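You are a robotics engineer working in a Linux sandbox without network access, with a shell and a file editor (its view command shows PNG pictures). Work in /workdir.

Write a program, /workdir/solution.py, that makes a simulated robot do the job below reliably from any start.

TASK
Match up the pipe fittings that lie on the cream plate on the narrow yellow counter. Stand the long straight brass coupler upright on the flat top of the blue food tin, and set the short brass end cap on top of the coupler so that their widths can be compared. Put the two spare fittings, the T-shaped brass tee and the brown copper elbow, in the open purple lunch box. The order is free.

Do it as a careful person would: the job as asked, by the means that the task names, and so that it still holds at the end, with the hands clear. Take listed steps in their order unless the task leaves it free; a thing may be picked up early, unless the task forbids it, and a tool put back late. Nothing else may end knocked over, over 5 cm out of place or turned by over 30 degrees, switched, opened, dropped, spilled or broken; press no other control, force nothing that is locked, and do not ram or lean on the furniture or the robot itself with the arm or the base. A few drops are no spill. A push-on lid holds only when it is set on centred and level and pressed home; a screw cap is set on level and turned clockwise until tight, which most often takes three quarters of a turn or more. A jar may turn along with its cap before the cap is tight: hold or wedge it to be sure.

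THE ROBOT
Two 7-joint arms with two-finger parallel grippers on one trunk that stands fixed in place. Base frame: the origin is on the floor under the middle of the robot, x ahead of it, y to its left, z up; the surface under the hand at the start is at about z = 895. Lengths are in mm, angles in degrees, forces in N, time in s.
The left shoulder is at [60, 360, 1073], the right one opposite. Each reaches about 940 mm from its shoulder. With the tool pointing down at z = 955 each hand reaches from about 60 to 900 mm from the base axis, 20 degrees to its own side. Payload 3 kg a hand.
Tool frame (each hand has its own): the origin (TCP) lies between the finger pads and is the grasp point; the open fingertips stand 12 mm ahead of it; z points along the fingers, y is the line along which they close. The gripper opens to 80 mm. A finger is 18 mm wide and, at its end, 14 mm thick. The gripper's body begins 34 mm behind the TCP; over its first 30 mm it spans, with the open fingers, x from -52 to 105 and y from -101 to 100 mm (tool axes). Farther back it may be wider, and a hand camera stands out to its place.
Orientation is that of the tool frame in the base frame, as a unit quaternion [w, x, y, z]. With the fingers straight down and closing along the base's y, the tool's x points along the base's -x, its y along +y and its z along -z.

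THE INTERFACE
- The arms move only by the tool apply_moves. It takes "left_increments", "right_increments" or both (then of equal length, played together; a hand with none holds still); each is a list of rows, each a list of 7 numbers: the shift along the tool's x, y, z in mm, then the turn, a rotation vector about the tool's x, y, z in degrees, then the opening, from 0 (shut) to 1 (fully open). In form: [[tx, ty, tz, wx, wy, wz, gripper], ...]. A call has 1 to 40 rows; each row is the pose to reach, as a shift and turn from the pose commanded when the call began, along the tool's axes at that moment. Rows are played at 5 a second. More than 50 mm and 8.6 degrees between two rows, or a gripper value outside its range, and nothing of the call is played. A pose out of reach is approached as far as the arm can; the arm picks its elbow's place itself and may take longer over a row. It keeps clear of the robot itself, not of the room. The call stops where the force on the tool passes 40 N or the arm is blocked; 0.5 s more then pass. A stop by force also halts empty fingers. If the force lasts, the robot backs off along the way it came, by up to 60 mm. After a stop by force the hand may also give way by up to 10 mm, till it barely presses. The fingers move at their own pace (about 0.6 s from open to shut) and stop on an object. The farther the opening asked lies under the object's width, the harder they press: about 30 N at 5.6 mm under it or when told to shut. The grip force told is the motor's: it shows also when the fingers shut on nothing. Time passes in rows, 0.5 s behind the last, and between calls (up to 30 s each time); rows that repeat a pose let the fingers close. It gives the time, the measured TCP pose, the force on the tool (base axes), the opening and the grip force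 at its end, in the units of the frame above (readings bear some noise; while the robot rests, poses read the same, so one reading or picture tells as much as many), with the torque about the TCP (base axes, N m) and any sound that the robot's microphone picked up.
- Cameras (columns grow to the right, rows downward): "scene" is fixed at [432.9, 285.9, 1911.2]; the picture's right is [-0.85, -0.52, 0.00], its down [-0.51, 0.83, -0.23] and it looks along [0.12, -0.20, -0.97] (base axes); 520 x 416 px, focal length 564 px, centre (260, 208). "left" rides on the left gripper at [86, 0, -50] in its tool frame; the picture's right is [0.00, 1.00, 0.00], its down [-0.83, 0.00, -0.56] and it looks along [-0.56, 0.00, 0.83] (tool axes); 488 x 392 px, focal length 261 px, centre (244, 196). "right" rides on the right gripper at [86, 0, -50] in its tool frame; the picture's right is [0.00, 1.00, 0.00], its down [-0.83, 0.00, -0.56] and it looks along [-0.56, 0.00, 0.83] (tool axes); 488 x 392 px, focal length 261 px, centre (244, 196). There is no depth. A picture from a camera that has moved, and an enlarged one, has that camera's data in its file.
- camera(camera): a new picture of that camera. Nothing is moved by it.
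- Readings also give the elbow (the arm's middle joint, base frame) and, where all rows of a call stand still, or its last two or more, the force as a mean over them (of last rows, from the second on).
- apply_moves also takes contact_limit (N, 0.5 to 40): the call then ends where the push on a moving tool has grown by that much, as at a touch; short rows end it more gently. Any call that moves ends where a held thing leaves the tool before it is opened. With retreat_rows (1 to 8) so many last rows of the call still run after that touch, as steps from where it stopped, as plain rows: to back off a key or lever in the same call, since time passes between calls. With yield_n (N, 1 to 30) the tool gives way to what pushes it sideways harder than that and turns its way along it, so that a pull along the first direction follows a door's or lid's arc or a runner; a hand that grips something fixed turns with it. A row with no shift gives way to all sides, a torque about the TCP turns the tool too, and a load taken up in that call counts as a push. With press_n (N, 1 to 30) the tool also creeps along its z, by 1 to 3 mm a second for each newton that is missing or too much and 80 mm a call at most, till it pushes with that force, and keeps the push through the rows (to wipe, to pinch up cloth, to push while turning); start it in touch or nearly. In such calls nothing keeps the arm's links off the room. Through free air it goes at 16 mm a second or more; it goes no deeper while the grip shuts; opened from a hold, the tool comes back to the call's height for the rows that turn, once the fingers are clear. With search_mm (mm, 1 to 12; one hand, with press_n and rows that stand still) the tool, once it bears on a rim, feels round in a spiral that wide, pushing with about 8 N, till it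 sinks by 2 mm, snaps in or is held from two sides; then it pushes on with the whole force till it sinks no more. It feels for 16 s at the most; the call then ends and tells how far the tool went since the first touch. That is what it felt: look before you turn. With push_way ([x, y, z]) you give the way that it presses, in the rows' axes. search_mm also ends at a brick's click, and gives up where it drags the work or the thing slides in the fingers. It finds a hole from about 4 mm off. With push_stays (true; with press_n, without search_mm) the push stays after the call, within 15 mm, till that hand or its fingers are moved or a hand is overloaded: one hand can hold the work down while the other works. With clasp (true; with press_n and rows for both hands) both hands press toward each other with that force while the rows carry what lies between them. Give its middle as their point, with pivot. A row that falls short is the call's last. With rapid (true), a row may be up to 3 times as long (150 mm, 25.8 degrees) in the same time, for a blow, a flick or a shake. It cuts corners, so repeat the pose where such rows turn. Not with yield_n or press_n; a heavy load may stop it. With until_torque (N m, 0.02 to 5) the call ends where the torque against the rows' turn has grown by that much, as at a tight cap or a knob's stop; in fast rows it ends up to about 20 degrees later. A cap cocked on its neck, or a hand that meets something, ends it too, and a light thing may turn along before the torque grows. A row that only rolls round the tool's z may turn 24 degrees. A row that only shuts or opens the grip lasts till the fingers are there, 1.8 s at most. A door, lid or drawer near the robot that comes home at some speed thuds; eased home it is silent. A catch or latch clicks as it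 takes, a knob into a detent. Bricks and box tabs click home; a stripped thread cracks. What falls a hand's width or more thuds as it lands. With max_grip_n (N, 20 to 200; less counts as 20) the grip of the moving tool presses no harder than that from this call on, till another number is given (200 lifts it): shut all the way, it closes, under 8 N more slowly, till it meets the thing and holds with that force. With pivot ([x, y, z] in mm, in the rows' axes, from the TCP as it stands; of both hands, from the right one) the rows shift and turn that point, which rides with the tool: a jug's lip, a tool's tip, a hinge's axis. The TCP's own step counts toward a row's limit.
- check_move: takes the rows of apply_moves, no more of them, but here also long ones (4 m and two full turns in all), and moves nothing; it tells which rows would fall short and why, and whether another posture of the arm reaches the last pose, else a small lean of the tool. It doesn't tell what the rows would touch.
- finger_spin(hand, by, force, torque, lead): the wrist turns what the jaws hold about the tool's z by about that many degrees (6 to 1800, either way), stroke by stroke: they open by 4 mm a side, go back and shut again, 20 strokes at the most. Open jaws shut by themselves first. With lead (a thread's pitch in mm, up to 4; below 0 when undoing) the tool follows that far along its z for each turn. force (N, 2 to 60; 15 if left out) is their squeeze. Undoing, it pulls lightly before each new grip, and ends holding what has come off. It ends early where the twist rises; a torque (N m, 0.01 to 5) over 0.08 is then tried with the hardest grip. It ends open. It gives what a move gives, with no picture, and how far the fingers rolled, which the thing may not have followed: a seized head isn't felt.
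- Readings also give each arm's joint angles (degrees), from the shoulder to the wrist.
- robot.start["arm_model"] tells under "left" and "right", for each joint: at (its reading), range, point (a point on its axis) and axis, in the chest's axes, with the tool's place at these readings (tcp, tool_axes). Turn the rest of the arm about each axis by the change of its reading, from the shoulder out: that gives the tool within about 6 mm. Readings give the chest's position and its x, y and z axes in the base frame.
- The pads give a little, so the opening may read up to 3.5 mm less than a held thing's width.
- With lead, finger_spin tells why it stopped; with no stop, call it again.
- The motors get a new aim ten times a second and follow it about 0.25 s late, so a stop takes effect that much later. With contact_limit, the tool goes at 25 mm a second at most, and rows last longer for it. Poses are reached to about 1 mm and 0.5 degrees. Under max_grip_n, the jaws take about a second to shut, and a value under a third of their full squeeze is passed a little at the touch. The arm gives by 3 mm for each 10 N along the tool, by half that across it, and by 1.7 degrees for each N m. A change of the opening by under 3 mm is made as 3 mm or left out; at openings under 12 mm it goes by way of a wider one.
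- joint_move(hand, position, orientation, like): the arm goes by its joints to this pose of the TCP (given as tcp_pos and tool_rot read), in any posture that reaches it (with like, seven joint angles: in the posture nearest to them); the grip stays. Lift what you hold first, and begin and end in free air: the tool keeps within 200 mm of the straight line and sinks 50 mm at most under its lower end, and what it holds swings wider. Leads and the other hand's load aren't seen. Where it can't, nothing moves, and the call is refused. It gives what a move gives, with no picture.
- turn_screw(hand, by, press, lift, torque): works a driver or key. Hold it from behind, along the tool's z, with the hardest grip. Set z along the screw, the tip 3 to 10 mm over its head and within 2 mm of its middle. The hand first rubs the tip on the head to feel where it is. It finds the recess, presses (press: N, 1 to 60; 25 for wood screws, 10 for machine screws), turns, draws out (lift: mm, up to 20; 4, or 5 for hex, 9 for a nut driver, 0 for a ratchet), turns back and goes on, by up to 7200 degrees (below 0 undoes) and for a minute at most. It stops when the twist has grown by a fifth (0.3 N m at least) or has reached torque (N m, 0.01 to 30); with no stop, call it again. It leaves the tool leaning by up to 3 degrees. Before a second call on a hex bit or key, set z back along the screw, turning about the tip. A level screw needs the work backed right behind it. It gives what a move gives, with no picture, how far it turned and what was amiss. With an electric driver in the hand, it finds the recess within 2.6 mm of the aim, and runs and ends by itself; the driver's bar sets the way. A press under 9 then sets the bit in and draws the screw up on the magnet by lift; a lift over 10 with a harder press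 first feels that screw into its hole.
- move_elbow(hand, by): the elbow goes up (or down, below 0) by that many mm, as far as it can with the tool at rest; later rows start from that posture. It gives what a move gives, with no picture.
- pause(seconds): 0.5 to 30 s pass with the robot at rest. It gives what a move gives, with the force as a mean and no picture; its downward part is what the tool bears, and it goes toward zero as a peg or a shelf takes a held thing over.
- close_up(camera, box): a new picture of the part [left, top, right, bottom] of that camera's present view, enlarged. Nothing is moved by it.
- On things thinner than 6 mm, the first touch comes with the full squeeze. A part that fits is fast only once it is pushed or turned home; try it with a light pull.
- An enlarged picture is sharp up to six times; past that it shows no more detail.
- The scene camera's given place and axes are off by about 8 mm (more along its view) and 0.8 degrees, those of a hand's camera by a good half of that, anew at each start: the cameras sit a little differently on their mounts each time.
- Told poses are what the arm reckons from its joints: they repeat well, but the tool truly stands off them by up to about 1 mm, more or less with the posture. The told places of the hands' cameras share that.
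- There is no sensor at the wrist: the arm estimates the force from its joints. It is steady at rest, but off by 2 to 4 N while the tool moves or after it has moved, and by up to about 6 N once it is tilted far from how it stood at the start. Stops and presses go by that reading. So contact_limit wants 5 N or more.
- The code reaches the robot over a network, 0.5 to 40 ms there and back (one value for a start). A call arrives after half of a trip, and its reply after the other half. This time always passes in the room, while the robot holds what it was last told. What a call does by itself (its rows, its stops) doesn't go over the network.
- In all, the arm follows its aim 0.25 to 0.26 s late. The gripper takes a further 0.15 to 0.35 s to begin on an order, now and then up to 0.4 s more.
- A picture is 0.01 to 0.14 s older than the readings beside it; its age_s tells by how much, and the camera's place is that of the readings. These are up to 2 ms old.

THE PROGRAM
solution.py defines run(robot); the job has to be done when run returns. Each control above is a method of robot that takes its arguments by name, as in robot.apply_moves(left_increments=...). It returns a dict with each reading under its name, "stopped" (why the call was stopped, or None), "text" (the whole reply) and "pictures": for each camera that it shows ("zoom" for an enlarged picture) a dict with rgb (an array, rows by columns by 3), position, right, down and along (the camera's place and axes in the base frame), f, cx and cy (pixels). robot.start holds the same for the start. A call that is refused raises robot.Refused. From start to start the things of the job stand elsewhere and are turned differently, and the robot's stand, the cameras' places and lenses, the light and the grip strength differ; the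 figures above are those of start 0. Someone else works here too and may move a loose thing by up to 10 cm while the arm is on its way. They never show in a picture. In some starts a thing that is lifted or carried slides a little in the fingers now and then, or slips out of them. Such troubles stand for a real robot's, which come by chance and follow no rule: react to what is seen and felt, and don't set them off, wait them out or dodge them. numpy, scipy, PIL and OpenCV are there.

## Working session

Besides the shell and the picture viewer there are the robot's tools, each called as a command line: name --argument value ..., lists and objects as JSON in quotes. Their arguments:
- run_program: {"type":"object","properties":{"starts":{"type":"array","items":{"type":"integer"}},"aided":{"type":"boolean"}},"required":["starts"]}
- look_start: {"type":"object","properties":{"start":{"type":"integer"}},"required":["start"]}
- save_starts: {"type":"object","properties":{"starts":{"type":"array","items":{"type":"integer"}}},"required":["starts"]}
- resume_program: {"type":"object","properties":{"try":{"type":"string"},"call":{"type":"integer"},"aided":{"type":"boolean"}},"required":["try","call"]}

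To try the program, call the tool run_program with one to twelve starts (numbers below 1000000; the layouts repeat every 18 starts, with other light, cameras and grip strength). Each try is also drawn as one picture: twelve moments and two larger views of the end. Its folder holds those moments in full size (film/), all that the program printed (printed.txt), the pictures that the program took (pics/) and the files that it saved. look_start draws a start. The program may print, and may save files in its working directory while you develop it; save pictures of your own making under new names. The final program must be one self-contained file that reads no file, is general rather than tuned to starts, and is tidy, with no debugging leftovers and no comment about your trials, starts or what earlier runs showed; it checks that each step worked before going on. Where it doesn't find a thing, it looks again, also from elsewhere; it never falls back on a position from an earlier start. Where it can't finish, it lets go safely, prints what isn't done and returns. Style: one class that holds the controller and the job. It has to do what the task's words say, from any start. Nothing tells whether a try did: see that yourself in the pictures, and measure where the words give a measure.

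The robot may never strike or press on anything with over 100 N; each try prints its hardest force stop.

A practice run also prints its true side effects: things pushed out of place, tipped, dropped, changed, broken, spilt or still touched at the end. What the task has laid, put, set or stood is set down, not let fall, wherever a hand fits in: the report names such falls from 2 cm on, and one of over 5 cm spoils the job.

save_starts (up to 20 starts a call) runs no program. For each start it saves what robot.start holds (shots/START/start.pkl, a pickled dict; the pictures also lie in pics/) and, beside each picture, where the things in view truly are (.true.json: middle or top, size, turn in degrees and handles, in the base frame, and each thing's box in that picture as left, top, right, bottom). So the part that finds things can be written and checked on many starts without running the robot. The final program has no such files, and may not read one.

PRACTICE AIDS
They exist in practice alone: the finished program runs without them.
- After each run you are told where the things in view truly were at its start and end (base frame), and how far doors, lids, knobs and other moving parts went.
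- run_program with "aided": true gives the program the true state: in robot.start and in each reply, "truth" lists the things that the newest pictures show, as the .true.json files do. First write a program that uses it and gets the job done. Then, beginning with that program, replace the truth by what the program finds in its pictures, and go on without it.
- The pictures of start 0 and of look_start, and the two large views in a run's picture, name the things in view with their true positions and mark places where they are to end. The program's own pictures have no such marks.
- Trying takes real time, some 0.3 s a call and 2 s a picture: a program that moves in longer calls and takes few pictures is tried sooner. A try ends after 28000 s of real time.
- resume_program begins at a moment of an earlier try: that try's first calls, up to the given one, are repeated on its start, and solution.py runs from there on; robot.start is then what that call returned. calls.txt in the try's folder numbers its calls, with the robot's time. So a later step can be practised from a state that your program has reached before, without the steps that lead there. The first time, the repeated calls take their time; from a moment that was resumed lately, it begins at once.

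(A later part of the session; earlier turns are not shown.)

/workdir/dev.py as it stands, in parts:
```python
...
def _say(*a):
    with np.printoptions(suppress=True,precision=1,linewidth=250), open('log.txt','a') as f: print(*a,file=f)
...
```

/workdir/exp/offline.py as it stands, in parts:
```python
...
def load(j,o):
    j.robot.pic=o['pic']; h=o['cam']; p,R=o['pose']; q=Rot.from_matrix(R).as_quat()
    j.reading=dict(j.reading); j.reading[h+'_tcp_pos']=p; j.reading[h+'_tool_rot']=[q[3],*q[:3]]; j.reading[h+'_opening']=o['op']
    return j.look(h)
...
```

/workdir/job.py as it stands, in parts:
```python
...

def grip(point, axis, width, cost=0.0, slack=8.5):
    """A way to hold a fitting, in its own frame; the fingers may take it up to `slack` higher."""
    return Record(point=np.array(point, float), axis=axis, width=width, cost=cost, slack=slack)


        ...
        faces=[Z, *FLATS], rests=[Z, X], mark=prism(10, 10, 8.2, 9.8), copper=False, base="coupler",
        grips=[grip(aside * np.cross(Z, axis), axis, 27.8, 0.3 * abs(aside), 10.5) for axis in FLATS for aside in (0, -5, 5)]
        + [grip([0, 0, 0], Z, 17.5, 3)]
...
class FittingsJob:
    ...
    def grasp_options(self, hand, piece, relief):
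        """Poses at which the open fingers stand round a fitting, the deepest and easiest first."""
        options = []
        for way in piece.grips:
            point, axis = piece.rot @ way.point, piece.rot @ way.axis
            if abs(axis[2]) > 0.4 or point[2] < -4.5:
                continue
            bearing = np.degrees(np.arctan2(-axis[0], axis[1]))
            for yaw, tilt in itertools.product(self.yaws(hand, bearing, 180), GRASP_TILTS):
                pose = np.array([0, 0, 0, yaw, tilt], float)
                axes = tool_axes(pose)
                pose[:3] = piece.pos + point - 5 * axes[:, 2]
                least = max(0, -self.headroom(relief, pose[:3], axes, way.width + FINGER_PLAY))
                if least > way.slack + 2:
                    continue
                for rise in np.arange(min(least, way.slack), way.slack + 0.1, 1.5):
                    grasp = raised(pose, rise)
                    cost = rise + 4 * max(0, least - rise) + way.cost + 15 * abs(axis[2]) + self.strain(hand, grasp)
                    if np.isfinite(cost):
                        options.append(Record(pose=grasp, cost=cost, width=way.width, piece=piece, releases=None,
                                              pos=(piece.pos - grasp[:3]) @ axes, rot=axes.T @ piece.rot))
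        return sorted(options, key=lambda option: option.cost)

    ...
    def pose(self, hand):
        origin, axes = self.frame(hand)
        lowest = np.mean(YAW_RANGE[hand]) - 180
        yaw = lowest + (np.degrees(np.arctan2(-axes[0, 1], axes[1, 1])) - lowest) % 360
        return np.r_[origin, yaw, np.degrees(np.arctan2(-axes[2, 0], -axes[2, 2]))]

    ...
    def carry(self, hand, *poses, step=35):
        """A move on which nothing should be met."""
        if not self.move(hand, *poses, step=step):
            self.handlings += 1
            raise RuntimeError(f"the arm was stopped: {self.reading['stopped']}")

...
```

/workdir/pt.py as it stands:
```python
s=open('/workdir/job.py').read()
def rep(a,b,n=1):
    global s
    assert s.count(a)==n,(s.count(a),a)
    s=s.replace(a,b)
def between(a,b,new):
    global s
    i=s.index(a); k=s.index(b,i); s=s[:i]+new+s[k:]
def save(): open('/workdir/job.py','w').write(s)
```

```bash
cd /workdir; python3 ev.py 009; grep -h -B1 -A4 -E 'op [0-9.]+ 0\.[0-9] F.* 8 stopped' runs/009_start*/log.txt | cut -c1-130 | head -30; grep -n 'plate' runs/009_start23/log.txt | grep -o '^[0-9]*:[0-9]* .*plate\[[^]]*\]e\[[^]]*\]' | cut -c1-90
```

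```text
009_start19 cour capr> capr teel> teel elbl> elbl
     slide cap [ 0.  -0.1  3.7] @88
009_start20 cour capr> capr teel> teel elbl> elbl
009_start22 cour capr> capr teel> teel elbl> elbl
009_start23 cour capr> capr teel> teel elbl> elbl
     slide cap [0.2 0.1 2.8] @93
009_start24 cour capr> capr teel> teel elbl> elbl
009_start25 cour capr> capr teel> teel elbl> elbl
009_start26 cour capr> capr teel> teel elbl> elbl
009_start27 cour capr> capr teel> teel elbl> elbl
     slide cap [ 1.3 -0.4  3.6] @87
009_start28 cour capr> capr teel> teel elbl> elbl
     slide cap [ 0.6 -0.3  3.9] @87
009_start29 cour capr> capr teel> teel elbl> elbl
     err box [-5.9 -0.7] @206
12:14   SEE plate[676.  -50.9 900. ]e[ 2.  -0.9]
38:47   SEE plate[676.2 -50.3 900. ]e[ 2.2 -0.3]
55:72   SEE plate[676.2 -50.7 900. ]e[ 2.2 -0.7]
81:105   SEE plate[678.2 -45.9 900. ]e[2.2 2.1]
97:129   SEE plate[677.7 -46.5 900. ]e[1.7 1.5]
122:161   SEE plate[678.4 -46.2 900. ]e[2.4 1.8]
139:186   SEE plate[678.4 -46.2 900. ]e[2.4 1.8]
```

```bash
cd /workdir; awk '$1>=62 && $1<=104' runs/009_start23/log.txt | cut -c1-200; echo; awk '$1>=78 && $1<=92' runs/009_start19/log.txt | cut -c1-220
```

```text
62 43.8 r 1 [669.9 -25.2 937.9 -28.8 -11.3] op 26.8 33.0 F [-0.9, -0.6, 0.3]   
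63 44.7 r 1 [669.2 -24.6 928.7 -28.7 -11.3] op 26.8 32.6 F [-0.3, -2.0, 0.6]   
64   SEE LOAD cap[663.6 -21.6 915.6]t0e[ 0.6 -0.6 -0.4] [ 3.6 -0.1 14.1] | cap0.05 cap0.05
66 45.5 r 1 [670.  -25.2 928.4 -28.9 -11.9] op 26.8 32.9 F [-0.9, -1.1, 0.8]   
67 47.4 r 8 [671.5 -25.6 921.4 -28.7 -11.3] op 26.8 32.6 F [-1.2, -1.9, 1.7] 6 stopped in row 7 (right hand): the force on the tool changed by as much as was asked; the commanded pose now l 
68 48.3 r 1 [671.5 -25.6 921.4 -28.7 -11.3] op 37.8 0.1 F [-1.4, -1.8, 1.4]   
69 49.4 r 3 [671.  -25.7 956.4 -28.7 -11.3] op 37.8 0.0 F [-0.2, -0.3, -0.9]   
70 51.8 r 9 [ 616.9  -51.1 1089.7   -0.    11.7] op 37.8 0.0 F [-0.4, -1.0, 0.3]   
72   SEE plate[676.2 -50.7 900. ]e[ 2.2 -0.7] elbow[711.9 -81.1 908.6]t1e[ 0.9 -1.1 -0.4] tee[649.2 -79.4 909.8]t0e[ 1.2 -1.4 -1.2] cap[665.7 -22.4 907.1]t0e[ 0.7 -0.4 -1.9] | cap0.21 tee0.13 elb0.02
77 54.4 r 5 [665.9 -22.8 947.9 -28.8   0.1] op 37.8 0.2 F [-0.6, -1.7, 0.0]   
78   SEE cap[666.4 -22.3 907.9]t0e[ 1.4 -0.3 -1.1] | cap0.04
79 55.1 r 1 [666.1 -22.2 942.7 -28.2   0.2] op 37.8 0.0 F [0.8, -0.8, 2.3]   
80 57.1 r 7 [666.2 -21.7 913.1 -29.    0. ] op 37.8 0.1 F [-0.3, -2.1, 2.7] 8  
81   SEE cap[666.1 -22.5 908.2]t1e[ 1.1 -0.5 -0.8] | cap0.03
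82 58.0 r 1 [666.3 -21.7 913.1 -29.    0.1] op 27.0 33.2 F [0.2, -2.1, 3.9]   
83 58.9 r 2 [667.1 -22.7 933.1 -29.1  -0.2] op 27.0 32.6 F [0.3, -2.7, -1.1]   
84   SEE LOAD cap[666.1 -22.3 928.8]t2e[ 0.1 -0.3 -0.2]T1 [ 1.  -0.1  4.3] | cap0.02 cap0.14 elbinf
85 60.6 r 5 [ 666.1  -21.6 1074.2  -29.1   -0.3] op 27.0 33.2 F [-0.1, -1.4, 0.0]   
86 63.3 r 11 [ 577.5 -301.7 1094.     0.    12.2] op 27.0 33.6 F [0.3, -1.4, -0.1]   
87 64.0 r 1 [ 575.9 -302.2 1095.9    0.    12.2] op 27.0 33.1 F [0.8, -1.4, -0.5]   
89   SEE tin[ 601.6 -301.7  995. ]e[ 0.6 -0.7] coupler[ 601.  -300.9 1016.9]t1e[-0.  -0.9  0.9] LOAD cap[ 575.5 -302.5 1091.8]t8e[-0.5 -0.5 -0.2]T12 [ 1.3 -0.3  3.9] | cap0.07 cap0.07 cou0.27 cou0.27 
91 65.4 r 2 [ 601.7 -300.5 1065.9    0.     4.2] op 27.0 32.9 F [-1.1, -2.8, 1.9]   
93   SEE tin[ 601.4 -301.7  995. ]e[ 0.4 -0.7] coupler[ 601.  -300.8 1016.7]t1e[ 0.  -0.8  0.7] LOAD cap[ 600.7 -300.7 1059.1]t2e[-0.3 -0.7 -0.9]T4 [ 1.5 -0.2  6.7] | cap0.04 cap0.05 cou0.14
95 66.3 r 1 [ 602.  -300.3 1066.     0.     2.4] op 27.0 32.7 F [-1.2, -1.7, 1.5]   
96 68.7 r 11 [ 602.7 -300.1 1052.9    0.     2.4] op 27.0 33.1 F [-0.3, -2.0, 2.7] 6 stopped in row 10 (right hand): the force on the tool changed by as much as was asked; the commanded pose now  
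97 69.6 r 1 [ 602.7 -300.1 1052.9    0.     2.4] op 38.0 0.1 F [-0.4, -1.9, 2.3]   
98 70.7 r 3 [ 602.6 -300.3 1087.2    0.     2.4] op 38.0 0.0 F [-0.5, -0.8, -1.6]   
99 71.7 r 2 [ 576.6 -300.1 1126.6   -0.    12.1] op 38.0 0.1 F [0.4, -2.0, 0.9]   
101   SEE tin[ 601.9 -302.1  995. ]e[ 0.9 -1.1] cap[ 601.7 -300.8 1044.9]t1e[-0.3 -0.8 -1.1] coupler[ 601.  -300.8 1016.7]t1e[ 0.  -0.8  0.7] | cou0.32 cap0.05
102 73.9 r 4 [ 480.9 -309.8 1199.8    0.1   14.8] op 38.0 0.0 F [-0.3, -3.1, 2.6]   
103 77.1 l 13 [ 616.8  -50.9 1089.     0.1   11.8] op 80.0 0.1 F [-1.1, 1.5, 0.7]   

78   SEE cap[662.7 -21.9 908.9]t0e[-0.3  0.1 -0.1] | cap0.03
79 54.1 r 1 [662.1 -22.6 942.4  31.    5.9] op 37.8 0.1 F [0.1, 0.9, 1.2]   
80 55.8 r 6 [662.4 -22.  913.3  30.7   5.8] op 37.8 0.1 F [-1.6, 1.5, 0.5] 8  
81   SEE cap[661.7 -22.8 908.3]t1e[-1.3 -0.8 -0.7] | cap0.04
82 57.1 r 1 [662.5 -21.9 913.3  30.7   5.8] op 27.2 22.9 F [-1.5, 1.6, 0.4]   
83 58.0 r 2 [662.3 -22.  933.9  30.7   5.8] op 27.2 22.9 F [-1.2, 0.4, -2.9]   
84   SEE LOAD cap[660.8 -22.6 928.7]t2e[-1.2 -0.6 -0.3] [2.1 0.2 5. ] | cap0.02 cap0.02
85 59.8 r 5 [ 661.1  -21.8 1075.6   30.6    5.9] op 27.0 22.8 F [-0.5, 0.3, -1.4]   
86 62.3 r 10 [ 711.3 -274.  1095.7    0.3   12.1] op 27.0 22.9 F [-0.7, -0.7, -2.1]   
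88   SEE tin[ 735.1 -273.5  995. ]e[-0.9  0.5] coupler[ 735.2 -274.  1017.4]t1e[-2.8  0.   1.4] LOAD cap[ 711.1 -273.8 1086.8]t3e[-0.9  0.2 -1.2]T5 [2.1 0.1 8.7] | cap0.04 cap0.04 cou0.16
90 63.4 r 2 [ 735.7 -274.3 1069.2   -0.1    8.6] op 27.0 22.9 F [-1.2, -0.2, -0.6]   
92   SEE tin[ 735.  -273.9  995. ]e[-1.   0.1] coupler[ 735.7 -273.7 1016.9]t1e[-2.3  0.3  0.9] LOAD cap[ 734.6 -274.  1060.4]t1e[-1.4  0.  -0.6]T1 [2.4 0.3 8.6] | cap0.02 cap0.40 cou0.07
```

```bash
cd /workdir; cat > p.py <<'E'
from pt import *
rep("pose[:3] = piece.pos + point - 5 * axes[:, 2]","pose[:3] = piece.pos + point - 6 * axes[:, 2]")
rep("slack=8.5","slack=7.5"); rep("0.3 * abs(aside), 10.5)","0.3 * abs(aside), 9.5)")
save()
E
python3 p.py; cat > test_drop.py <<'E'


class Test(Dev):
    """Drops the load once per listed piece when it first gets over a height."""
    def __init__(s, robot):
        super().__init__(robot)
        key = int(robot.start['right_tcp_pos'][0]*10+robot.start['left_tcp_pos'][1]*10)
        s.rng = np.random.default_rng(key)
        s.drops = {n: s.rng.choice([15, 35, 55]) for n in DROPS}
        s.turns = {n: s.rng.uniform(-40, 25) for n in DROPS}
    def put(s, stopover=None):
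        name = s.load.piece.name
        if stopover is None and name in s.drops:
            h = s.load.hand; up = s.drops.pop(name)
            s.carry(h, s.pose(h) + [s.rng.uniform(-40, 0), s.rng.uniform(-90, 90), up - 10, 0, s.turns[name]])
            _say('FAIL-TEST drop', name, up, s.pose(h))
            s.robot.apply_moves(**{h + '_increments': [[0, 0, 0, 0, 0, 0, 0.9]] * 3})
            s.reading = s.robot.apply_moves(**{h + '_increments': [[0, 0, -20, 0, 0, 0, 0]] * 5})
        super().put(stopover)
DROPS = ['coupler', 'cap', 'tee', 'elbow']
E
cat job.py dev.py test_drop.py > solution.py
```

```text
(no output)
```

run_program --starts '[1,6,8,12]' --aided true

```text
start 1: the program ran to its end; ended at 312 s after 367 calls; force stops 0; side effects: none; picture: runs/010_start1/film.png
truly, at the start (base frame, mm): pipe coupler middle [715.0, -10.0, 921.0], turned 0.0 degrees; food tin middle [736.0, -274.0, 945.0], turned 135.0 degrees; pipe cap middle [635.0, -10.0, 909.0], turned 2.0 degrees; pipe tee middle [648.0, -78.0, 911.0], turned 0.0 degrees; lunch box middle [682.0, 259.0, 919.0], turned -20.0 degrees; pipe elbow middle [711.0, -80.0, 909.0], turned 0.0 degrees; left hutch door middle [826.0, 97.0, 1199.0], slid to 0.0 (shut 0.0, open 500.0); enamel plate middle [674.0, -50.0, 907.0], turned 0.0 degrees; right hutch door middle [815.0, -468.0, 1199.0], slid to 0.0 (shut 0.0, open 500.0)
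truly, at the end (base frame, mm): pipe coupler middle [737.0, -274.0, 1016.0], turned -30.0 degrees; food tin middle [736.0, -274.0, 945.0], turned 135.0 degrees; pipe cap middle [737.0, -274.0, 1046.0], turned -120.0 degrees; pipe tee middle [655.0, 140.0, 910.0], turned 90.0 degrees; lunch box middle [665.0, 170.0, 919.0], turned -19.0 degrees; pipe elbow middle [673.0, 191.0, 908.0], turned 90.0 degrees; right hutch door middle [815.0, -468.0, 1199.0], slid to 0.0 (shut 0.0, open 500.0); dish paste tub middle [755.0, 462.0, 968.0], turned -70.0 degrees; left hutch door middle [826.0, 97.0, 1199.0], slid to 0.0 (shut 0.0, open 500.0); water carboy middle [674.0, -665.0, 1110.0], turned -75.0 degrees; enamel plate middle [674.0, -51.0, 907.0], turned 0.0 degrees; dish soap bottle middle [835.0, 488.0, 1026.0], turned 0.0 degrees
truly, parts that move: left hutch door slides from 0 (shut) to 500 (open) mm: 0 at the start, 0 to 0 on the way, 0 at the end; right hutch door slides from 0 (shut) to 500 (open) mm: 0 at the start, 0 to 0 on the way, 0 at the end; counter drawer slides from 0 (shut) to 312 (open) mm: 45 at the start, 45 to 45 on the way, 45 at the end
coupler: it slipped out of the fingers
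cap: it slipped out of the fingers
tee: it slipped out of the fingers
elbow: it slipped out of the fingers
Done: the coupler stands on the tin with the cap on it; the tee and the elbow are in the box.
calls 367 time 312.4

start 6: the program ran to its end; ended at 264 s after 366 calls; force stops 0; side effects: none; picture: runs/010_start6/film.png
truly, at the start (base frame, mm): pipe coupler middle [665.0, 90.0, 921.0], turned 0.0 degrees; food tin middle [693.0, -203.0, 945.0], turned 87.0 degrees; pipe cap middle [585.0, 90.0, 909.0], turned 2.0 degrees; pipe tee middle [598.0, 22.0, 911.0], turned 0.0 degrees; lunch box middle [633.0, 386.0, 919.0], turned -178.0 degrees; pipe elbow middle [661.0, 20.0, 909.0], turned 0.0 degrees; right hutch door middle [765.0, -368.0, 1199.0], slid to 0.0 (shut 0.0, open 500.0); left hutch door middle [776.0, 197.0, 1199.0], slid to 0.0 (shut 0.0, open 500.0); shelf cloth middle [801.0, -74.0, 1506.0], its own corners [[736.0, -135.0, 1438.0], [907.0, -141.0, 1521.0], [914.0, -20.0, 1521.0], [740.0, -16.0, 1443.0]], 80% lying open; water carboy middle [624.0, -565.0, 1110.0], turned -75.0 degrees; enamel plate middle [624.0, 50.0, 907.0], turned 0.0 degrees
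truly, at the end (base frame, mm): pipe coupler middle [661.0, 13.0, 939.0], turned -5.0 degrees; food tin middle [693.0, -203.0, 945.0], turned 87.0 degrees; pipe cap middle [586.0, 89.0, 909.0], turned 2.0 degrees; pipe tee middle [598.0, 21.0, 911.0], turned 0.0 degrees; lunch box middle [633.0, 386.0, 919.0], turned -178.0 degrees; pipe elbow middle [660.0, 20.0, 909.0], turned 0.0 degrees; right hutch door middle [765.0, -368.0, 1199.0], slid to 0.0 (shut 0.0, open 500.0); left hutch door middle [776.0, 197.0, 1199.0], slid to 0.0 (shut 0.0, open 500.0); water carboy middle [624.0, -565.0, 1110.0], turned -75.0 degrees; dish paste tub middle [705.0, 562.0, 968.0], turned -70.0 degrees; enamel plate middle [625.0, 50.0, 907.0], turned 0.0 degrees
truly, parts that move: right hutch door slides from 0 (shut) to 500 (open) mm: 0 at the start, 0 to 0 on the way, 0 at the end; left hutch door slides from 0 (shut) to 500 (open) mm: 0 at the start, 0 to 0 on the way, 0 at the end; counter drawer slides from 0 (shut) to 312 (open) mm: 45 at the start, 45 to 45 on the way, 45 at the end
coupler: it slipped out of the fingers
coupler: the coupler is not to be found
coupler: the coupler is not to be found
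tee: the fingers did not come round it
tee: the fingers did not come round it
tee: the fingers did not come round it
tee: the fingers did not come round it
tee: the fingers did not come round it
tee: the fingers did not come round it
tee: the fingers did not come round it
tee: the fingers did not come round it
elbow: the fingers did not come round it
elbow: the fingers did not come round it
elbow: the fingers did not come round it
elbow: the fingers did not come round it
elbow: the fingers did not come round it
elbow: the fingers did not come round it
elbow: the fingers did not come round it
elbow: the fingers did not come round it
Not done: the coupler is not on the tin.
Not done: the cap is not on the coupler.
Not done: the tee is not in the box.
Not done: the elbow is not in the box.
calls 366 time 264.1

start 8: the program ran to its end; ended at 219 s after 258 calls; force stops 0; side effects: none; picture: runs/010_start8/film.png
truly, at the start (base frame, mm): pipe coupler middle [665.0, 40.0, 921.0], turned 0.0 degrees; food tin middle [633.0, -226.0, 945.0], turned 179.0 degrees; pipe cap middle [585.0, 40.0, 909.0], turned 2.0 degrees; pipe tee middle [598.0, -28.0, 911.0], turned 0.0 degrees; lunch box middle [604.0, 245.0, 919.0], turned 154.0 degrees; pipe elbow middle [661.0, -30.0, 909.0], turned 0.0 degrees; right hutch door middle [765.0, -418.0, 1199.0], slid to 0.0 (shut 0.0, open 500.0); left hutch door middle [776.0, 147.0, 1199.0], slid to 0.0 (shut 0.0, open 500.0); enamel plate middle [624.0, 0.0, 907.0], turned 0.0 degrees; water carboy middle [624.0, -615.0, 1110.0], turned -75.0 degrees; dish paste tub middle [705.0, 512.0, 968.0], turned -70.0 degrees; dish soap bottle middle [785.0, 538.0, 1026.0], turned 0.0 degrees
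truly, at the end (base frame, mm): pipe coupler middle [640.0, 144.0, 907.0], turned 80.0 degrees; food tin middle [633.0, -226.0, 945.0], turned 179.0 degrees; pipe cap middle [586.0, 37.0, 909.0], turned 4.0 degrees; pipe tee middle [584.0, 220.0, 910.0], turned -90.0 degrees; lunch box middle [600.0, 248.0, 919.0], turned 151.0 degrees; pipe elbow middle [610.0, 268.0, 908.0], turned 0.0 degrees; right hutch door middle [765.0, -418.0, 1199.0], slid to 0.0 (shut 0.0, open 500.0); left hutch door middle [776.0, 142.0, 1199.0], slid to 5.0 (shut 0.0, open 500.0); water carboy middle [624.0, -615.0, 1110.0], turned -75.0 degrees; dish paste tub middle [705.0, 512.0, 968.0], turned -70.0 degrees; dish soap bottle middle [785.0, 538.0, 1026.0], turned 0.0 degrees; enamel plate middle [625.0, -2.0, 907.0], turned -1.0 degrees
truly, parts that move: right hutch door slides from 0 (shut) to 500 (open) mm: 0 at the start, 0 to 0 on the way, 0 at the end; left hutch door slides from 0 (shut) to 500 (open) mm: 0 at the start, 0 to 5 on the way, 5 at the end; counter drawer slides from 0 (shut) to 312 (open) mm: 45 at the start, 45 to 45 on the way, 45 at the end
coupler: it slipped out of the fingers
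coupler: it lies where the hands cannot take it
coupler: it lies where the hands cannot take it
tee: it slipped out of the fingers
elbow: the arm was stopped: stopped in row 6 (left hand): the arm was blocked; the commanded pose is now the measured one
Not done: the coupler is not on the tin.
Not done: the cap is not on the coupler.
calls 258 time 218.5

start 12: the program ran to its end; ended at 322 s after 392 calls; force stops 0; side effects: none; picture: runs/010_start12/film.png
truly, at the start (base frame, mm): pipe coupler middle [715.0, 40.0, 921.0], turned 0.0 degrees; food tin middle [679.0, -237.0, 945.0], turned 144.0 degrees; pipe cap middle [635.0, 40.0, 909.0], turned 2.0 degrees; pipe tee middle [648.0, -28.0, 911.0], turned 0.0 degrees; lunch box middle [720.0, 277.0, 919.0], turned -5.0 degrees; pipe elbow middle [711.0, -30.0, 909.0], turned 0.0 degrees; left hutch door middle [826.0, 147.0, 1199.0], slid to 0.0 (shut 0.0, open 500.0); right hutch door middle [815.0, -418.0, 1199.0], slid to 0.0 (shut 0.0, open 500.0); enamel plate middle [674.0, 0.0, 907.0], turned 0.0 degrees; dish paste tub middle [755.0, 512.0, 968.0], turned -70.0 degrees; shelf cloth middle [851.0, -124.0, 1506.0], its own corners [[786.0, -185.0, 1438.0], [957.0, -191.0, 1521.0], [964.0, -70.0, 1521.0], [790.0, -66.0, 1443.0]], 80% lying open; dish soap bottle middle [835.0, 538.0, 1026.0], turned 0.0 degrees; water carboy middle [674.0, -615.0, 1110.0], turned -75.0 degrees
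truly, at the end (base frame, mm): pipe coupler middle [680.0, -236.0, 1016.0], turned 30.0 degrees; food tin middle [679.0, -237.0, 945.0], turned 144.0 degrees; pipe cap middle [677.0, -236.0, 1046.0], turned -90.0 degrees; pipe tee middle [718.0, 253.0, 910.0], turned -89.0 degrees; lunch box middle [720.0, 277.0, 919.0], turned -5.0 degrees; pipe elbow middle [722.0, 308.0, 908.0], turned 90.0 degrees; right hutch door middle [815.0, -418.0, 1199.0], slid to 0.0 (shut 0.0, open 500.0); left hutch door middle [826.0, 147.0, 1199.0], slid to 0.0 (shut 0.0, open 500.0); water carboy middle [674.0, -615.0, 1110.0], turned -75.0 degrees
truly, parts that move: left hutch door slides from 0 (shut) to 500 (open) mm: 0 at the start, 0 to 0 on the way, 0 at the end; right hutch door slides from 0 (shut) to 500 (open) mm: 0 at the start, 0 to 0 on the way, 0 at the end; counter drawer slides from 0 (shut) to 312 (open) mm: 45 at the start, 45 to 45 on the way, 45 at the end
coupler: it slipped out of the fingers
cap: it slipped out of the fingers
tee: it slipped out of the fingers
elbow: it slipped out of the fingers
elbow: no way to set it down
Done: the coupler stands on the tin with the cap on it; the tee and the elbow are in the box.
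calls 392 time 322.3
```

```bash
cd /workdir; python3 ev.py 010 14 | cut -c1-170; grep -o '^[0-9]* .*box\[[^]]*\]e\[[^]]*\]' runs/010_start1/log.txt | sed 's/SEE.*box/box/' | head -20
```

```text
010_start1 cour cour capr> capr capr> capr teel> teel teel elbl> elbl elbl
     FAIL-TEST drop coupler 15 [683.4 -72.6 956.4  29.9  33.1]
     FAIL coupler it slipped out of the fingers
     FAIL-TEST drop cap 15 [638.9 -53.3 938.9 -29.2  -3.1]
     FAIL cap it slipped out of the fingers
     FAIL-TEST drop tee 35 [ 642.4 -102.   960.1   -0.8   29.4]
     FAIL tee it slipped out of the fingers
     slide tee [ 0.3 -0.3 -2.6] @251
     FAIL-TEST drop elbow 55 [675.6 -94.9 979.3  -3.7  14.4]
     FAIL elbow it slipped out of the fingers
     err plate [-0.5  8.3] @324
     err box [ 4.9 10.6] @327
010_start6 cour teel> teel> teel> teel> teel> teel> teel> teel> elbl> elbl> elbl> elbl> elbl> elbl> elbl> elbl>
     FAIL-TEST drop coupler 15 [650.6  17.7 957.3 -30.5  20.7]
     FAIL coupler it slipped out of the fingers
     err plate [-0.1 -8.2] @43
     FAIL coupler the coupler is not to be found
     FAIL coupler the coupler is not to be found
     FAIL tee the fingers did not come round it
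     FAIL tee the fingers did not come round it
     FAIL tee the fingers did not come round it
     FAIL tee the fingers did not come round it
     FAIL tee the fingers did not come round it
     FAIL tee the fingers did not come round it
     FAIL tee the fingers did not come round it
     FAIL tee the fingers did not come round it
     FAIL elbow the fingers did not come round it
010_start8 cour teel> teel teel elbl> elbl elbl
     FAIL-TEST drop coupler 35 [653.8 111.2 977.1  30.5  33.4]
     FAIL coupler it slipped out of the fingers
     err plate [ 0.1 -6.1] @44
     FAIL coupler it lies where the hands cannot take it
     FAIL coupler it lies where the hands cannot take it
     FAIL-TEST drop tee 15 [601.3  69.6 940.3  -0.3  15.2]
     FAIL tee it slipped out of the fingers
     err plate [-4.6  6.3] @133
     err tee [ 2.1  3.  -7. ] @136
     err tee [-1.3 -4.9 -8.2] @143
     213 184.0 l 6 [626.3 -19.1 940.   -2.2 -24.8] op 36.8 23.4 F [-0.4, -0.5, 2.6]  stopped in row 6 (left hand): the arm was blocked; the commanded pose is now the meas
     FAIL elbow the arm was stopped: stopped in row 6 (left hand): the arm was blocked; the commanded pose is now the measured one
010_start12 cour cour capr> capr capr teel> teel teel elbl> elbl elbl elbl
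     FAIL-TEST drop coupler 55 [685.5  36.3 997.3 -30.2  10.8]
     FAIL coupler it slipped out of the fingers
     err plate [-1.3 -8.6] @43
     err box [ -3.7 -11.3] @43
     FAIL-TEST drop cap 55 [612.   -6.1 979.1 -29.1 -13.5]
     FAIL cap it slipped out of the fingers
     err plate [ 0.6 -8.3] @132
     err box [-0.9 -8.6] @132
     FAIL-TEST drop tee 35 [619.   41.9 961.2  -1.2   7.9]
     FAIL tee it slipped out of the fingers
     300 239.1 l 5 [671.7 -71.5 955.2 -90.7 -23.7] op 31.5 42.2 F [-0.4, -1.5, 1.1]   ['left hand out of reach, approached as far as the arm can: row 5 (row 5: the arm is
     FAIL-TEST drop elbow 35 [671.7 -71.5 955.2 -90.7 -23.7]
     302 242.0 l 5 [670.4 -72.4 958.3 -90.7 -23.7] op 0.0 33.1 F [-0.3, -0.6, 0.0]   ['left hand out of reach, approached as far as the arm can: row 1 (row 1: the arm is 
     FAIL elbow it slipped out of the fingers
223   box[662.5 169.7 899. ]e[-2.5 -0.3]
226   box[664.2 171.6 899. ]e[-0.8  1.6]
229   box[664.2 167.7 899. ]e[-0.8 -2.3]
232   box[664.3 170.2 899. ]e[-0.7  0.2]
251   box[667.7 170.3 899. ]e[2.7 0.3]
255   box[665.2 171.6 899. ]e[0.2 1.6]
264   box[665.9 170.7 899. ]e[0.9 0.7]
315   box[666.5 171.1 899. ]e[1.5 1.1]
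318   box[664.3 171.  899. ]e[-0.7  1. ]
321   box[666.1 169.8 899. ]e[ 1.1 -0.2]
324   box[664.6 169.2 899. ]e[-0.4 -0.8]
327   box[669.9 180.6 899. ]e[ 4.9 10.6]
343   box[667.9 169.3 899. ]e[ 2.9 -0.7]
347   box[665.  168.7 899. ]e[-0.  -1.3]
356   box[665.9 171.2 899. ]e[0.9 1.2]
365   box[667.  169.8 899. ]e[ 2.  -0.2]
```

```bash
cd /workdir; sed -n '/FAIL-TEST drop coupler/,/STEP tee/p' runs/010_start8/log.txt | cut -c1-260 | head -40; echo ....; tail -32 runs/010_start8/log.txt | cut -c1-220 | head -24
```

```text
FAIL-TEST drop coupler 35 [653.8 111.2 977.1  30.5  33.4]
30 22.3 r 3 [653.8 111.3 977.1  30.5  33.4] op 72.2 0.1 F [-2.3, -1.8, -0.7]   
31 23.8 r 5 [644.5 105.5 993.8  30.5  33.7] op 0.0 16.5 F [-0.7, -2.5, -1.7]   
32 26.6 r 11 [ 607.6 -224.9 1089.8   -0.2   11.9] op 0.0 16.6 F [-0.9, 0.3, -0.7]   
33 27.9 r 1 [ 608.1 -224.9 1090.    -0.2   11.6] op 40.0 0.1 F [-1.3, 0.1, 0.4]   
FAIL coupler it slipped out of the fingers
STEP coupler
35 30.8 r 1 [ 608.1 -225.  1092.4   -0.2   11.6] op 40.0 0.1 F [-1.7, -1.4, 0.0]   
36 31.5 r 1 [ 583.3 -224.7 1096.    -0.3   12.4] op 40.0 0.2 F [0.7, -2.2, -1.6]   
38   SEE tin[ 633.4 -225.4  995. ]e[0.4 0.6] |
39 32.5 r 1 [ 561.2 -225.7 1089.9    0.4   11.7] op 40.0 0.1 F [0.1, 0.5, 0.1]   
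41   SEE tin[ 633.9 -225.9  995. ]e[0.9 0.1] |
42 34.7 r 7 [ 571.6 -258.3 1090.1   34.9   12. ] op 40.0 0.0 F [-3.0, -0.9, 0.5]   
44   SEE plate[624.1  -6.1 900. ]e[ 0.1 -6.1] tin[ 633.7 -225.2  995. ]e[0.7 0.8] elbow[662.5 -28.  909. ]t0e[ 1.5  2.  -0. ] | elb0.06
45 38.4 r 14 [ 571.5 -191.2 1090.3  -35.1   12. ] op 40.0 0.1 F [-0.3, -2.1, 1.8]   
47   SEE tin[ 634.7 -225.7  995. ]e[1.7 0.3] |
48 40.4 r 6 [ 563.4   -6.3 1089.1    0.2   11.9] op 40.0 0.0 F [-0.4, -3.0, 0.1]   
50   SEE plate[625.8   3.1 900. ]e[1.8 3.1] tee[600.  -27.7 909.9]t0e[ 2.   0.3 -1.1] elbow[662.9 -29.7 908.7]t0e[ 1.9  0.3 -0.3] cap[586.8  40.1 907.8]t1e[ 1.8  0.1 -1.2] | cap0.89 tee0.08 elb1.08 cou0.75 cou1.03 cap0.06 cap0.41 elbinf elbinf elbinf
51 43.9 r 11 [ 479.4 -310.2 1199.4    0.1   14.9] op 40.0 0.2 F [-0.9, -1.8, 0.8]   
52 45.5 l 5 [ 540.   249.5 1090.1    0.1   12. ] op 80.0 0.1 F [-1.7, 0.4, 3.3]   
54   SEE box[598.4 248.2 899. ]e[-0.6  0.2] |
55 47.2 l 5 [ 480.1  310.  1199.5   -0.    14.9] op 80.0 0.1 F [1.9, 0.9, 1.2]   
56 49.0 r 6 [ 575.4 -225.6 1092.1   -0.1   11.9] op 40.0 0.0 F [-3.3, -2.4, 1.9]   
58   SEE tin[ 634.8 -225.5  995. ]e[1.8 0.5] |
59 50.2 r 2 [ 561.  -180.5 1089.6   -0.1   12.1] op 40.0 0.1 F [-2.0, -2.9, 0.9]   
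61   SEE tin[ 634.1 -226.   995. ]e[ 1.1 -0. ] elbow[663.2 -27.8 908.8]t0e[ 2.2  2.2 -0.2] | elb0.07
62 51.8 r 4 [ 560.6 -300.4 1090.1   -0.1   12.1] op 40.0 0.1 F [-0.2, -0.8, 1.2]   
64   SEE tin[ 634.4 -225.1  995. ]e[1.4 0.9] |
65 54.1 r 8 [ 560.2  -59.1 1088.8    0.2   12.2] op 40.0 0.0 F [-2.4, -3.0, 1.8]   
67   SEE plate[626.   -1.2 900. ]e[ 2.  -1.2] tin[ 633.7 -224.3  995. ]e[0.7 1.7] cap[586.6  40.9 907.8]t0e[ 1.6  0.9 -1.2] tee[600.1 -27.  909.9]t1e[ 2.1  1.  -1.1] elbow[663.  -29.1 908.7]t0e[ 2.   0.9 -0.3] | cap0.06 tee0.07 elb0.07
68 57.3 r 12 [ 561.5 -420.  1089.1    0.4   12. ] op 40.0 0.1 F [-2.0, -0.6, 0.4]   
70   SEE |
71 61.3 r 16 [ 563.7   60.  1089.8   -0.1   11.9] op 40.0 0.0 F [-2.0, -3.4, -0.2]   
72 62.0 r 1 [ 561.7   59.8 1090.    -0.2   11.9] op 40.0 0.1 F [0.3, -2.3, 0.1]   
74   SEE plate[625.8   3.4 900. ]e[1.8 3.4] box[600.9 252.5 899. ]e[1.9 4.5] elbow[662.6 -29.8 908.9]t1e[ 1.6  0.2 -0.1] tee[599.4 -27.9 910.6]t1e[ 1.4  0.1 -0.4] cap[586.7  40.4 907.6]t1e[ 1.7  0.4 -1.4] coupler[636.9 142.9 911.7]t90e[-3.1 -1.1  4.7]T90 | cap
75 67.8 r 13 [ 480.3 -310.6 1198.3    0.    14.8] op 40.0 0.2 F [-0.6, -2.9, 1.5]   
FAIL coupler it lies where the hands cannot take it
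STEP coupler
76 70.7 l 10 [612.5 143.1 986.8   0.4  12.3] op 80.0 0.0 F [1.0, 0.7, 4.1]   
78   SEE box[599.  249.8 899. ]e[0.  1.8] coupler[637.3 142.9 907.6]t90e[-2.7 -1.1  0.6]T90 | cou0.13
....
221 190.2 l 3 [635.8 -17.7 950.4  -2.6   1. ] op 47.6 0.1 F [0.0, 2.4, 0.5]   
STEP elbow
222 191.9 l 5 [ 566.3   -2.2 1090.2    0.3   12.3] op 47.6 0.0 F [-1.4, 0.9, 1.9]   
224   SEE plate[624.8  -1.5 900. ]e[-0.2  0.5] elbow[626.9 -16.2 908.6]t0e[-2.1  0.8 -0.4] cap[584.7  36.5 907.4]t1e[-1.3 -0.5 -1.6] | cap0.11 elb0.06
WAY elbow left None 0.1s
229 194.2 l 5 [634.  -16.9 948.6  -2.2  -0.3] op 47.6 0.0 F [-0.1, 2.0, 0.3]   
230   SEE elbow[628.1 -16.7 907.9]t0e[-0.9  0.3 -1.1] | elb0.05
231 195.0 l 1 [635.2 -15.9 945.9  -1.3   0.2] op 47.6 0.1 F [-1.2, 0.9, 1.0]   
232 197.0 l 7 [634.7 -18.1 914.2  -1.9   0.1] op 47.6 0.1 F [-1.0, 1.0, 1.5] 8  
233   SEE elbow[628.3 -17.6 908.6]t1e[-0.7 -0.6 -0.4] | elb0.03
234 198.8 l 1 [634.7 -18.  914.1  -1.8   0.1] op 36.6 23.1 F [-0.9, 1.0, 1.4]   
235 199.7 l 2 [634.8 -17.5 933.7  -1.8  -0.3] op 36.6 23.4 F [0.0, -0.9, -0.2]   
236   SEE LOAD elbow[628.1 -17.2 928.6]t1e[-0.9 -1.2 -0.4] [6.6 0.1 5.2] | elb0.03 elb0.03
237 200.8 l 2 [634.4 -17.6 984.5  -1.8  -0.2] op 36.6 22.9 F [-1.6, -0.4, 1.7]   
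238 203.1 l 9 [572.1 247.8 994.8  -0.   12.1] op 36.6 22.8 F [0.1, 0.6, 2.3]   
240   SEE box[601.5 246.9 899. ]e[ 1.5 -1.1] tee[583.9 219.  908.9]t0e[-0.1 -1.  -1.1] LOAD elbow[566.8 248.1 988.7]t11e[-0.2 -0.9 -0.3]T12 [6.5 0.3 4.9] | elb0.05 elb0.05 couinf tee0.05
242 204.4 l 2 [619.4 267.3 993.8   0.3   1.1] op 36.6 22.7 F [-2.1, 0.5, 2.0]   
244   SEE box[597.9 246.2 899. ]e[-2.1 -1.8] LOAD elbow[613.  267.4 988.2]t1e[ 0.  -0.6  0.2]T1 [6.5 0.1 5.5] | elb0.05 elb0.06 teeinf
246 205.4 l 1 [615.6 267.3 993.2  -0.2   2.5] op 36.6 23.1 F [-0.5, 1.0, 2.1]   
247 208.8 l 14 [616.4 267.2 927.7  -0.2   2.3] op 36.6 23.6 F [-0.5, -0.4, 2.4] 7  
248 210.9 l 11 [615.8 267.1 915.2   0.2   2.3] op 36.6 23.4 F [0.5, 0.6, 2.7] 6 stopped in row 8 (left hand): the force on the tool changed by as much as was asked; the commanded pose now li 
249 212.1 l 1 [615.8 267.1 915.2   0.2   2.3] op 47.6 0.1 F [0.3, 0.5, 2.4]   
250 213.2 l 3 [615.3 267.3 950.1   0.2   2.4] op 47.6 0.1 F [-0.2, 0.0, 0.5]   
251 214.2 l 2 [585.1 267.2 987.9   0.2  12.1] op 47.6 0.0 F [0.8, 1.5, 0.9]   
```

```bash
cd /workdir; awk '$1>=128 && $1<=221' runs/010_start8/log.txt | grep -v ' check ' | cut -c1-185 | sed -n '1,14p;44,70p'; grep -h ' check ' runs/010_start*/log.txt | cut -c1-220 | head -5; grep -h 'out of reach' runs/010_start12/log.txt | cut -c60-420 | head -2
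```

```text
128 116.1 l 3 [ 571.2   70.  1030.1   -0.1   11.9] op 40.0 0.0 F [0.2, -0.3, 2.9]   
130   SEE plate[620.    3.6 900. ]e[-4.   3.6] cap[583.2  39.1 907.6]t1e[-1.8  0.1 -1.4] | cap0.09 cou0.81 cou0.69 tee0.52 tee0.82 elbinf elbinf elbinf elbinf
131 117.6 l 2 [ 561.6   70.9 1089.9    0.    11.9] op 40.0 0.2 F [-1.6, -1.2, 2.3]   
133   SEE plate[619.4   6.3 900. ]e[-4.6  6.3] box[598.3 252.6 899. ]e[-0.7  4.6] elbow[659.2 -30.4 909. ]t0e[-1.8 -0.4  0. ] coupler[636.5 143.3 908.8]t90e[-3.5 -0.7  1.8]T90 cap[583.3
134 120.0 l 7 [ 572.4   36.3 1090.7   35.1   12.2] op 40.0 0.0 F [-0.8, 1.6, 3.5]   
136   SEE box[595.7 242.9 899. ]e[-3.3 -5.1] elbow[658.8 -30.5 908.7]t0e[-2.2 -0.5 -0.3] coupler[636.5 143.3 908.8]t90e[-3.5 -0.7  1.8]T90 cap[582.1  38.5 908.8]t0e[-2.9 -0.5 -0.2] tee[
141 126.0 l 24 [610.4  76.5 980.2 -86.  -20. ] op 32.0 0.0 F [-1.7, 0.3, 2.3]   
142 127.4 l 4 [ 617.    81.9  965.1 -104.4  -25.3] op 32.0 0.0 F [-1.0, 0.6, 1.8]   
143   SEE tee[610.7  64.1 910.8]t2e[-1.3 -4.9 -8.2]T18 | capinf tee0.34 cou0.73 cou0.86 cap0.78 cap0.77 tee0.21 tee0.90 elbinf elbinf
146 133.5 l 24 [613.8  77.4 959.5  58.7   7.9] op 32.0 0.0 F [0.3, 1.2, 0.8]   
147 134.7 l 3 [613.5  76.5 960.2  78.2  11.9] op 32.0 0.1 F [-0.3, -0.9, 2.4]   
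148   SEE cap[582.1  38.5 908.8]t0e[-2.9 -0.5 -0.2] tee[611.1  69.1 916.9]t1e[-0.9  0.1 -2.1]T18 | cap0.01 tee0.35 cou0.88 tee0.35 tee0.38 elbinf elbinf elbinf elbinf
149 136.1 l 2 [615.4  81.8 954.1  70.5  11.9] op 32.0 0.1 F [-2.2, 0.5, 3.0]   
150 137.9 l 6 [615.1  81.8 926.3  70.5  11.9] op 32.4 1.3 F [0.0, 2.0, 9.2] 8  
194 169.4 l 1 [616.6 -19.8 925.4  -1.7  10.9] op 17.2 23.3 F [-0.1, 1.3, 1.2]   
195 171.3 l 7 [616.5 -20.7 919.1  -1.6  11.4] op 17.2 22.6 F [-0.4, 1.6, 2.5] 6 stopped in row 7 (left hand): the force on the tool changed by as much as was asked; the commanded pose n
196 172.5 l 1 [616.5 -20.7 919.   -1.6  11.4] op 28.4 0.0 F [-0.3, 1.6, 2.3]   
197 173.6 l 3 [616.9 -20.8 954.5  -1.6  11.2] op 28.4 0.1 F [-0.2, 2.9, -0.2]   
198 175.2 l 5 [ 565.5   -1.4 1090.    -0.4   11.9] op 28.4 0.1 F [-0.1, 1.7, 1.0]   
200   SEE plate[625.3  -1.5 900. ]e[0.3 0.5] elbow[633.2 -10.5 908.5]t0e[-1.8  0.5 -0.5] cap[584.5  36.3 907.7]t1e[-1.5 -0.7 -1.3] | cap0.11 elb0.06
205 177.3 l 5 [640.7 -10.5 951.   -1.9  -0. ] op 47.2 0.0 F [-2.9, -1.2, 1.6]   
206   SEE elbow[634.9 -11.1 908.5]t0e[-0.1 -0.1 -0.5] | elb0.05
207 178.2 l 1 [642.  -11.7 943.4  -1.4  -0. ] op 47.2 0.1 F [-2.5, -0.1, 2.6]   
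208 179.9 l 6 [641.7 -10.9 914.8  -1.8   0.1] op 47.2 0.0 F [-0.5, 1.1, 1.2] 8  
209   SEE elbow[634.3 -11.6 909. ]t1e[-0.7 -0.6 -0. ] | elb0.02
210 181.4 l 1 [641.5 -11.1 915.1  -1.7   0. ] op 36.8 23.0 F [-0.8, 0.7, 1.0]   
211 182.3 l 2 [641.2 -11.2 935.   -1.7   0. ] op 36.8 23.3 F [-1.8, 0.6, -0.3]   
212   SEE LOAD elbow[633.7 -10.7 928.9]t1e[-1.3 -0.7 -0.1] [7.5 0.3 6.1] | elb0.05 elb0.06
213 184.0 l 6 [626.3 -19.1 940.   -2.2 -24.8] op 36.8 23.4 F [-0.4, -0.5, 2.6]  stopped in row 6 (left hand): the arm was blocked; the commanded pose is now the measured one 
215 185.5 l 4 [637.2 -17.1 921.2  -2.1   1. ] op 36.8 23.1 F [-1.1, -0.3, 1.8]   
216   SEE LOAD elbow[629.7 -17.  915.1]t0e[-1.3 -1.   0.1]T1 [ 7.6 -0.1  6. ] | elb0.05 elb0.05
218 186.4 l 1 [635.2 -18.1 920.7  -2.6   1.4] op 36.8 23.0 F [0.0, 0.4, 2.0]   
219 187.9 l 7 [635.2 -17.9 915.6  -2.6   1.4] op 36.6 23.6 F [-1.1, -0.1, 4.2] 6 stopped in row 5 (left hand): the force on the tool changed by as much as was asked; the commanded pose 
220 189.0 l 1 [635.2 -17.9 915.6  -2.6   1.4] op 47.6 0.1 F [-1.2, -0.2, 3.7]   
221 190.2 l 3 [635.8 -17.7 950.4  -2.6   1. ] op 47.6 0.1 F [0.0, 2.4, 0.5]   
F [-0.4, -1.5, 1.1]   ['left hand out of reach, approached as far as the arm can: row 5 (row 5: the arm is stretched; short by 13.0 mm and 5.0 degrees)']
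 [-0.3, -0.6, 0.0]   ['left hand out of reach, approached as far as the arm can: row 1 (row 1: the arm is stretched; short by 17.0 mm and 0.0 degrees)']
```

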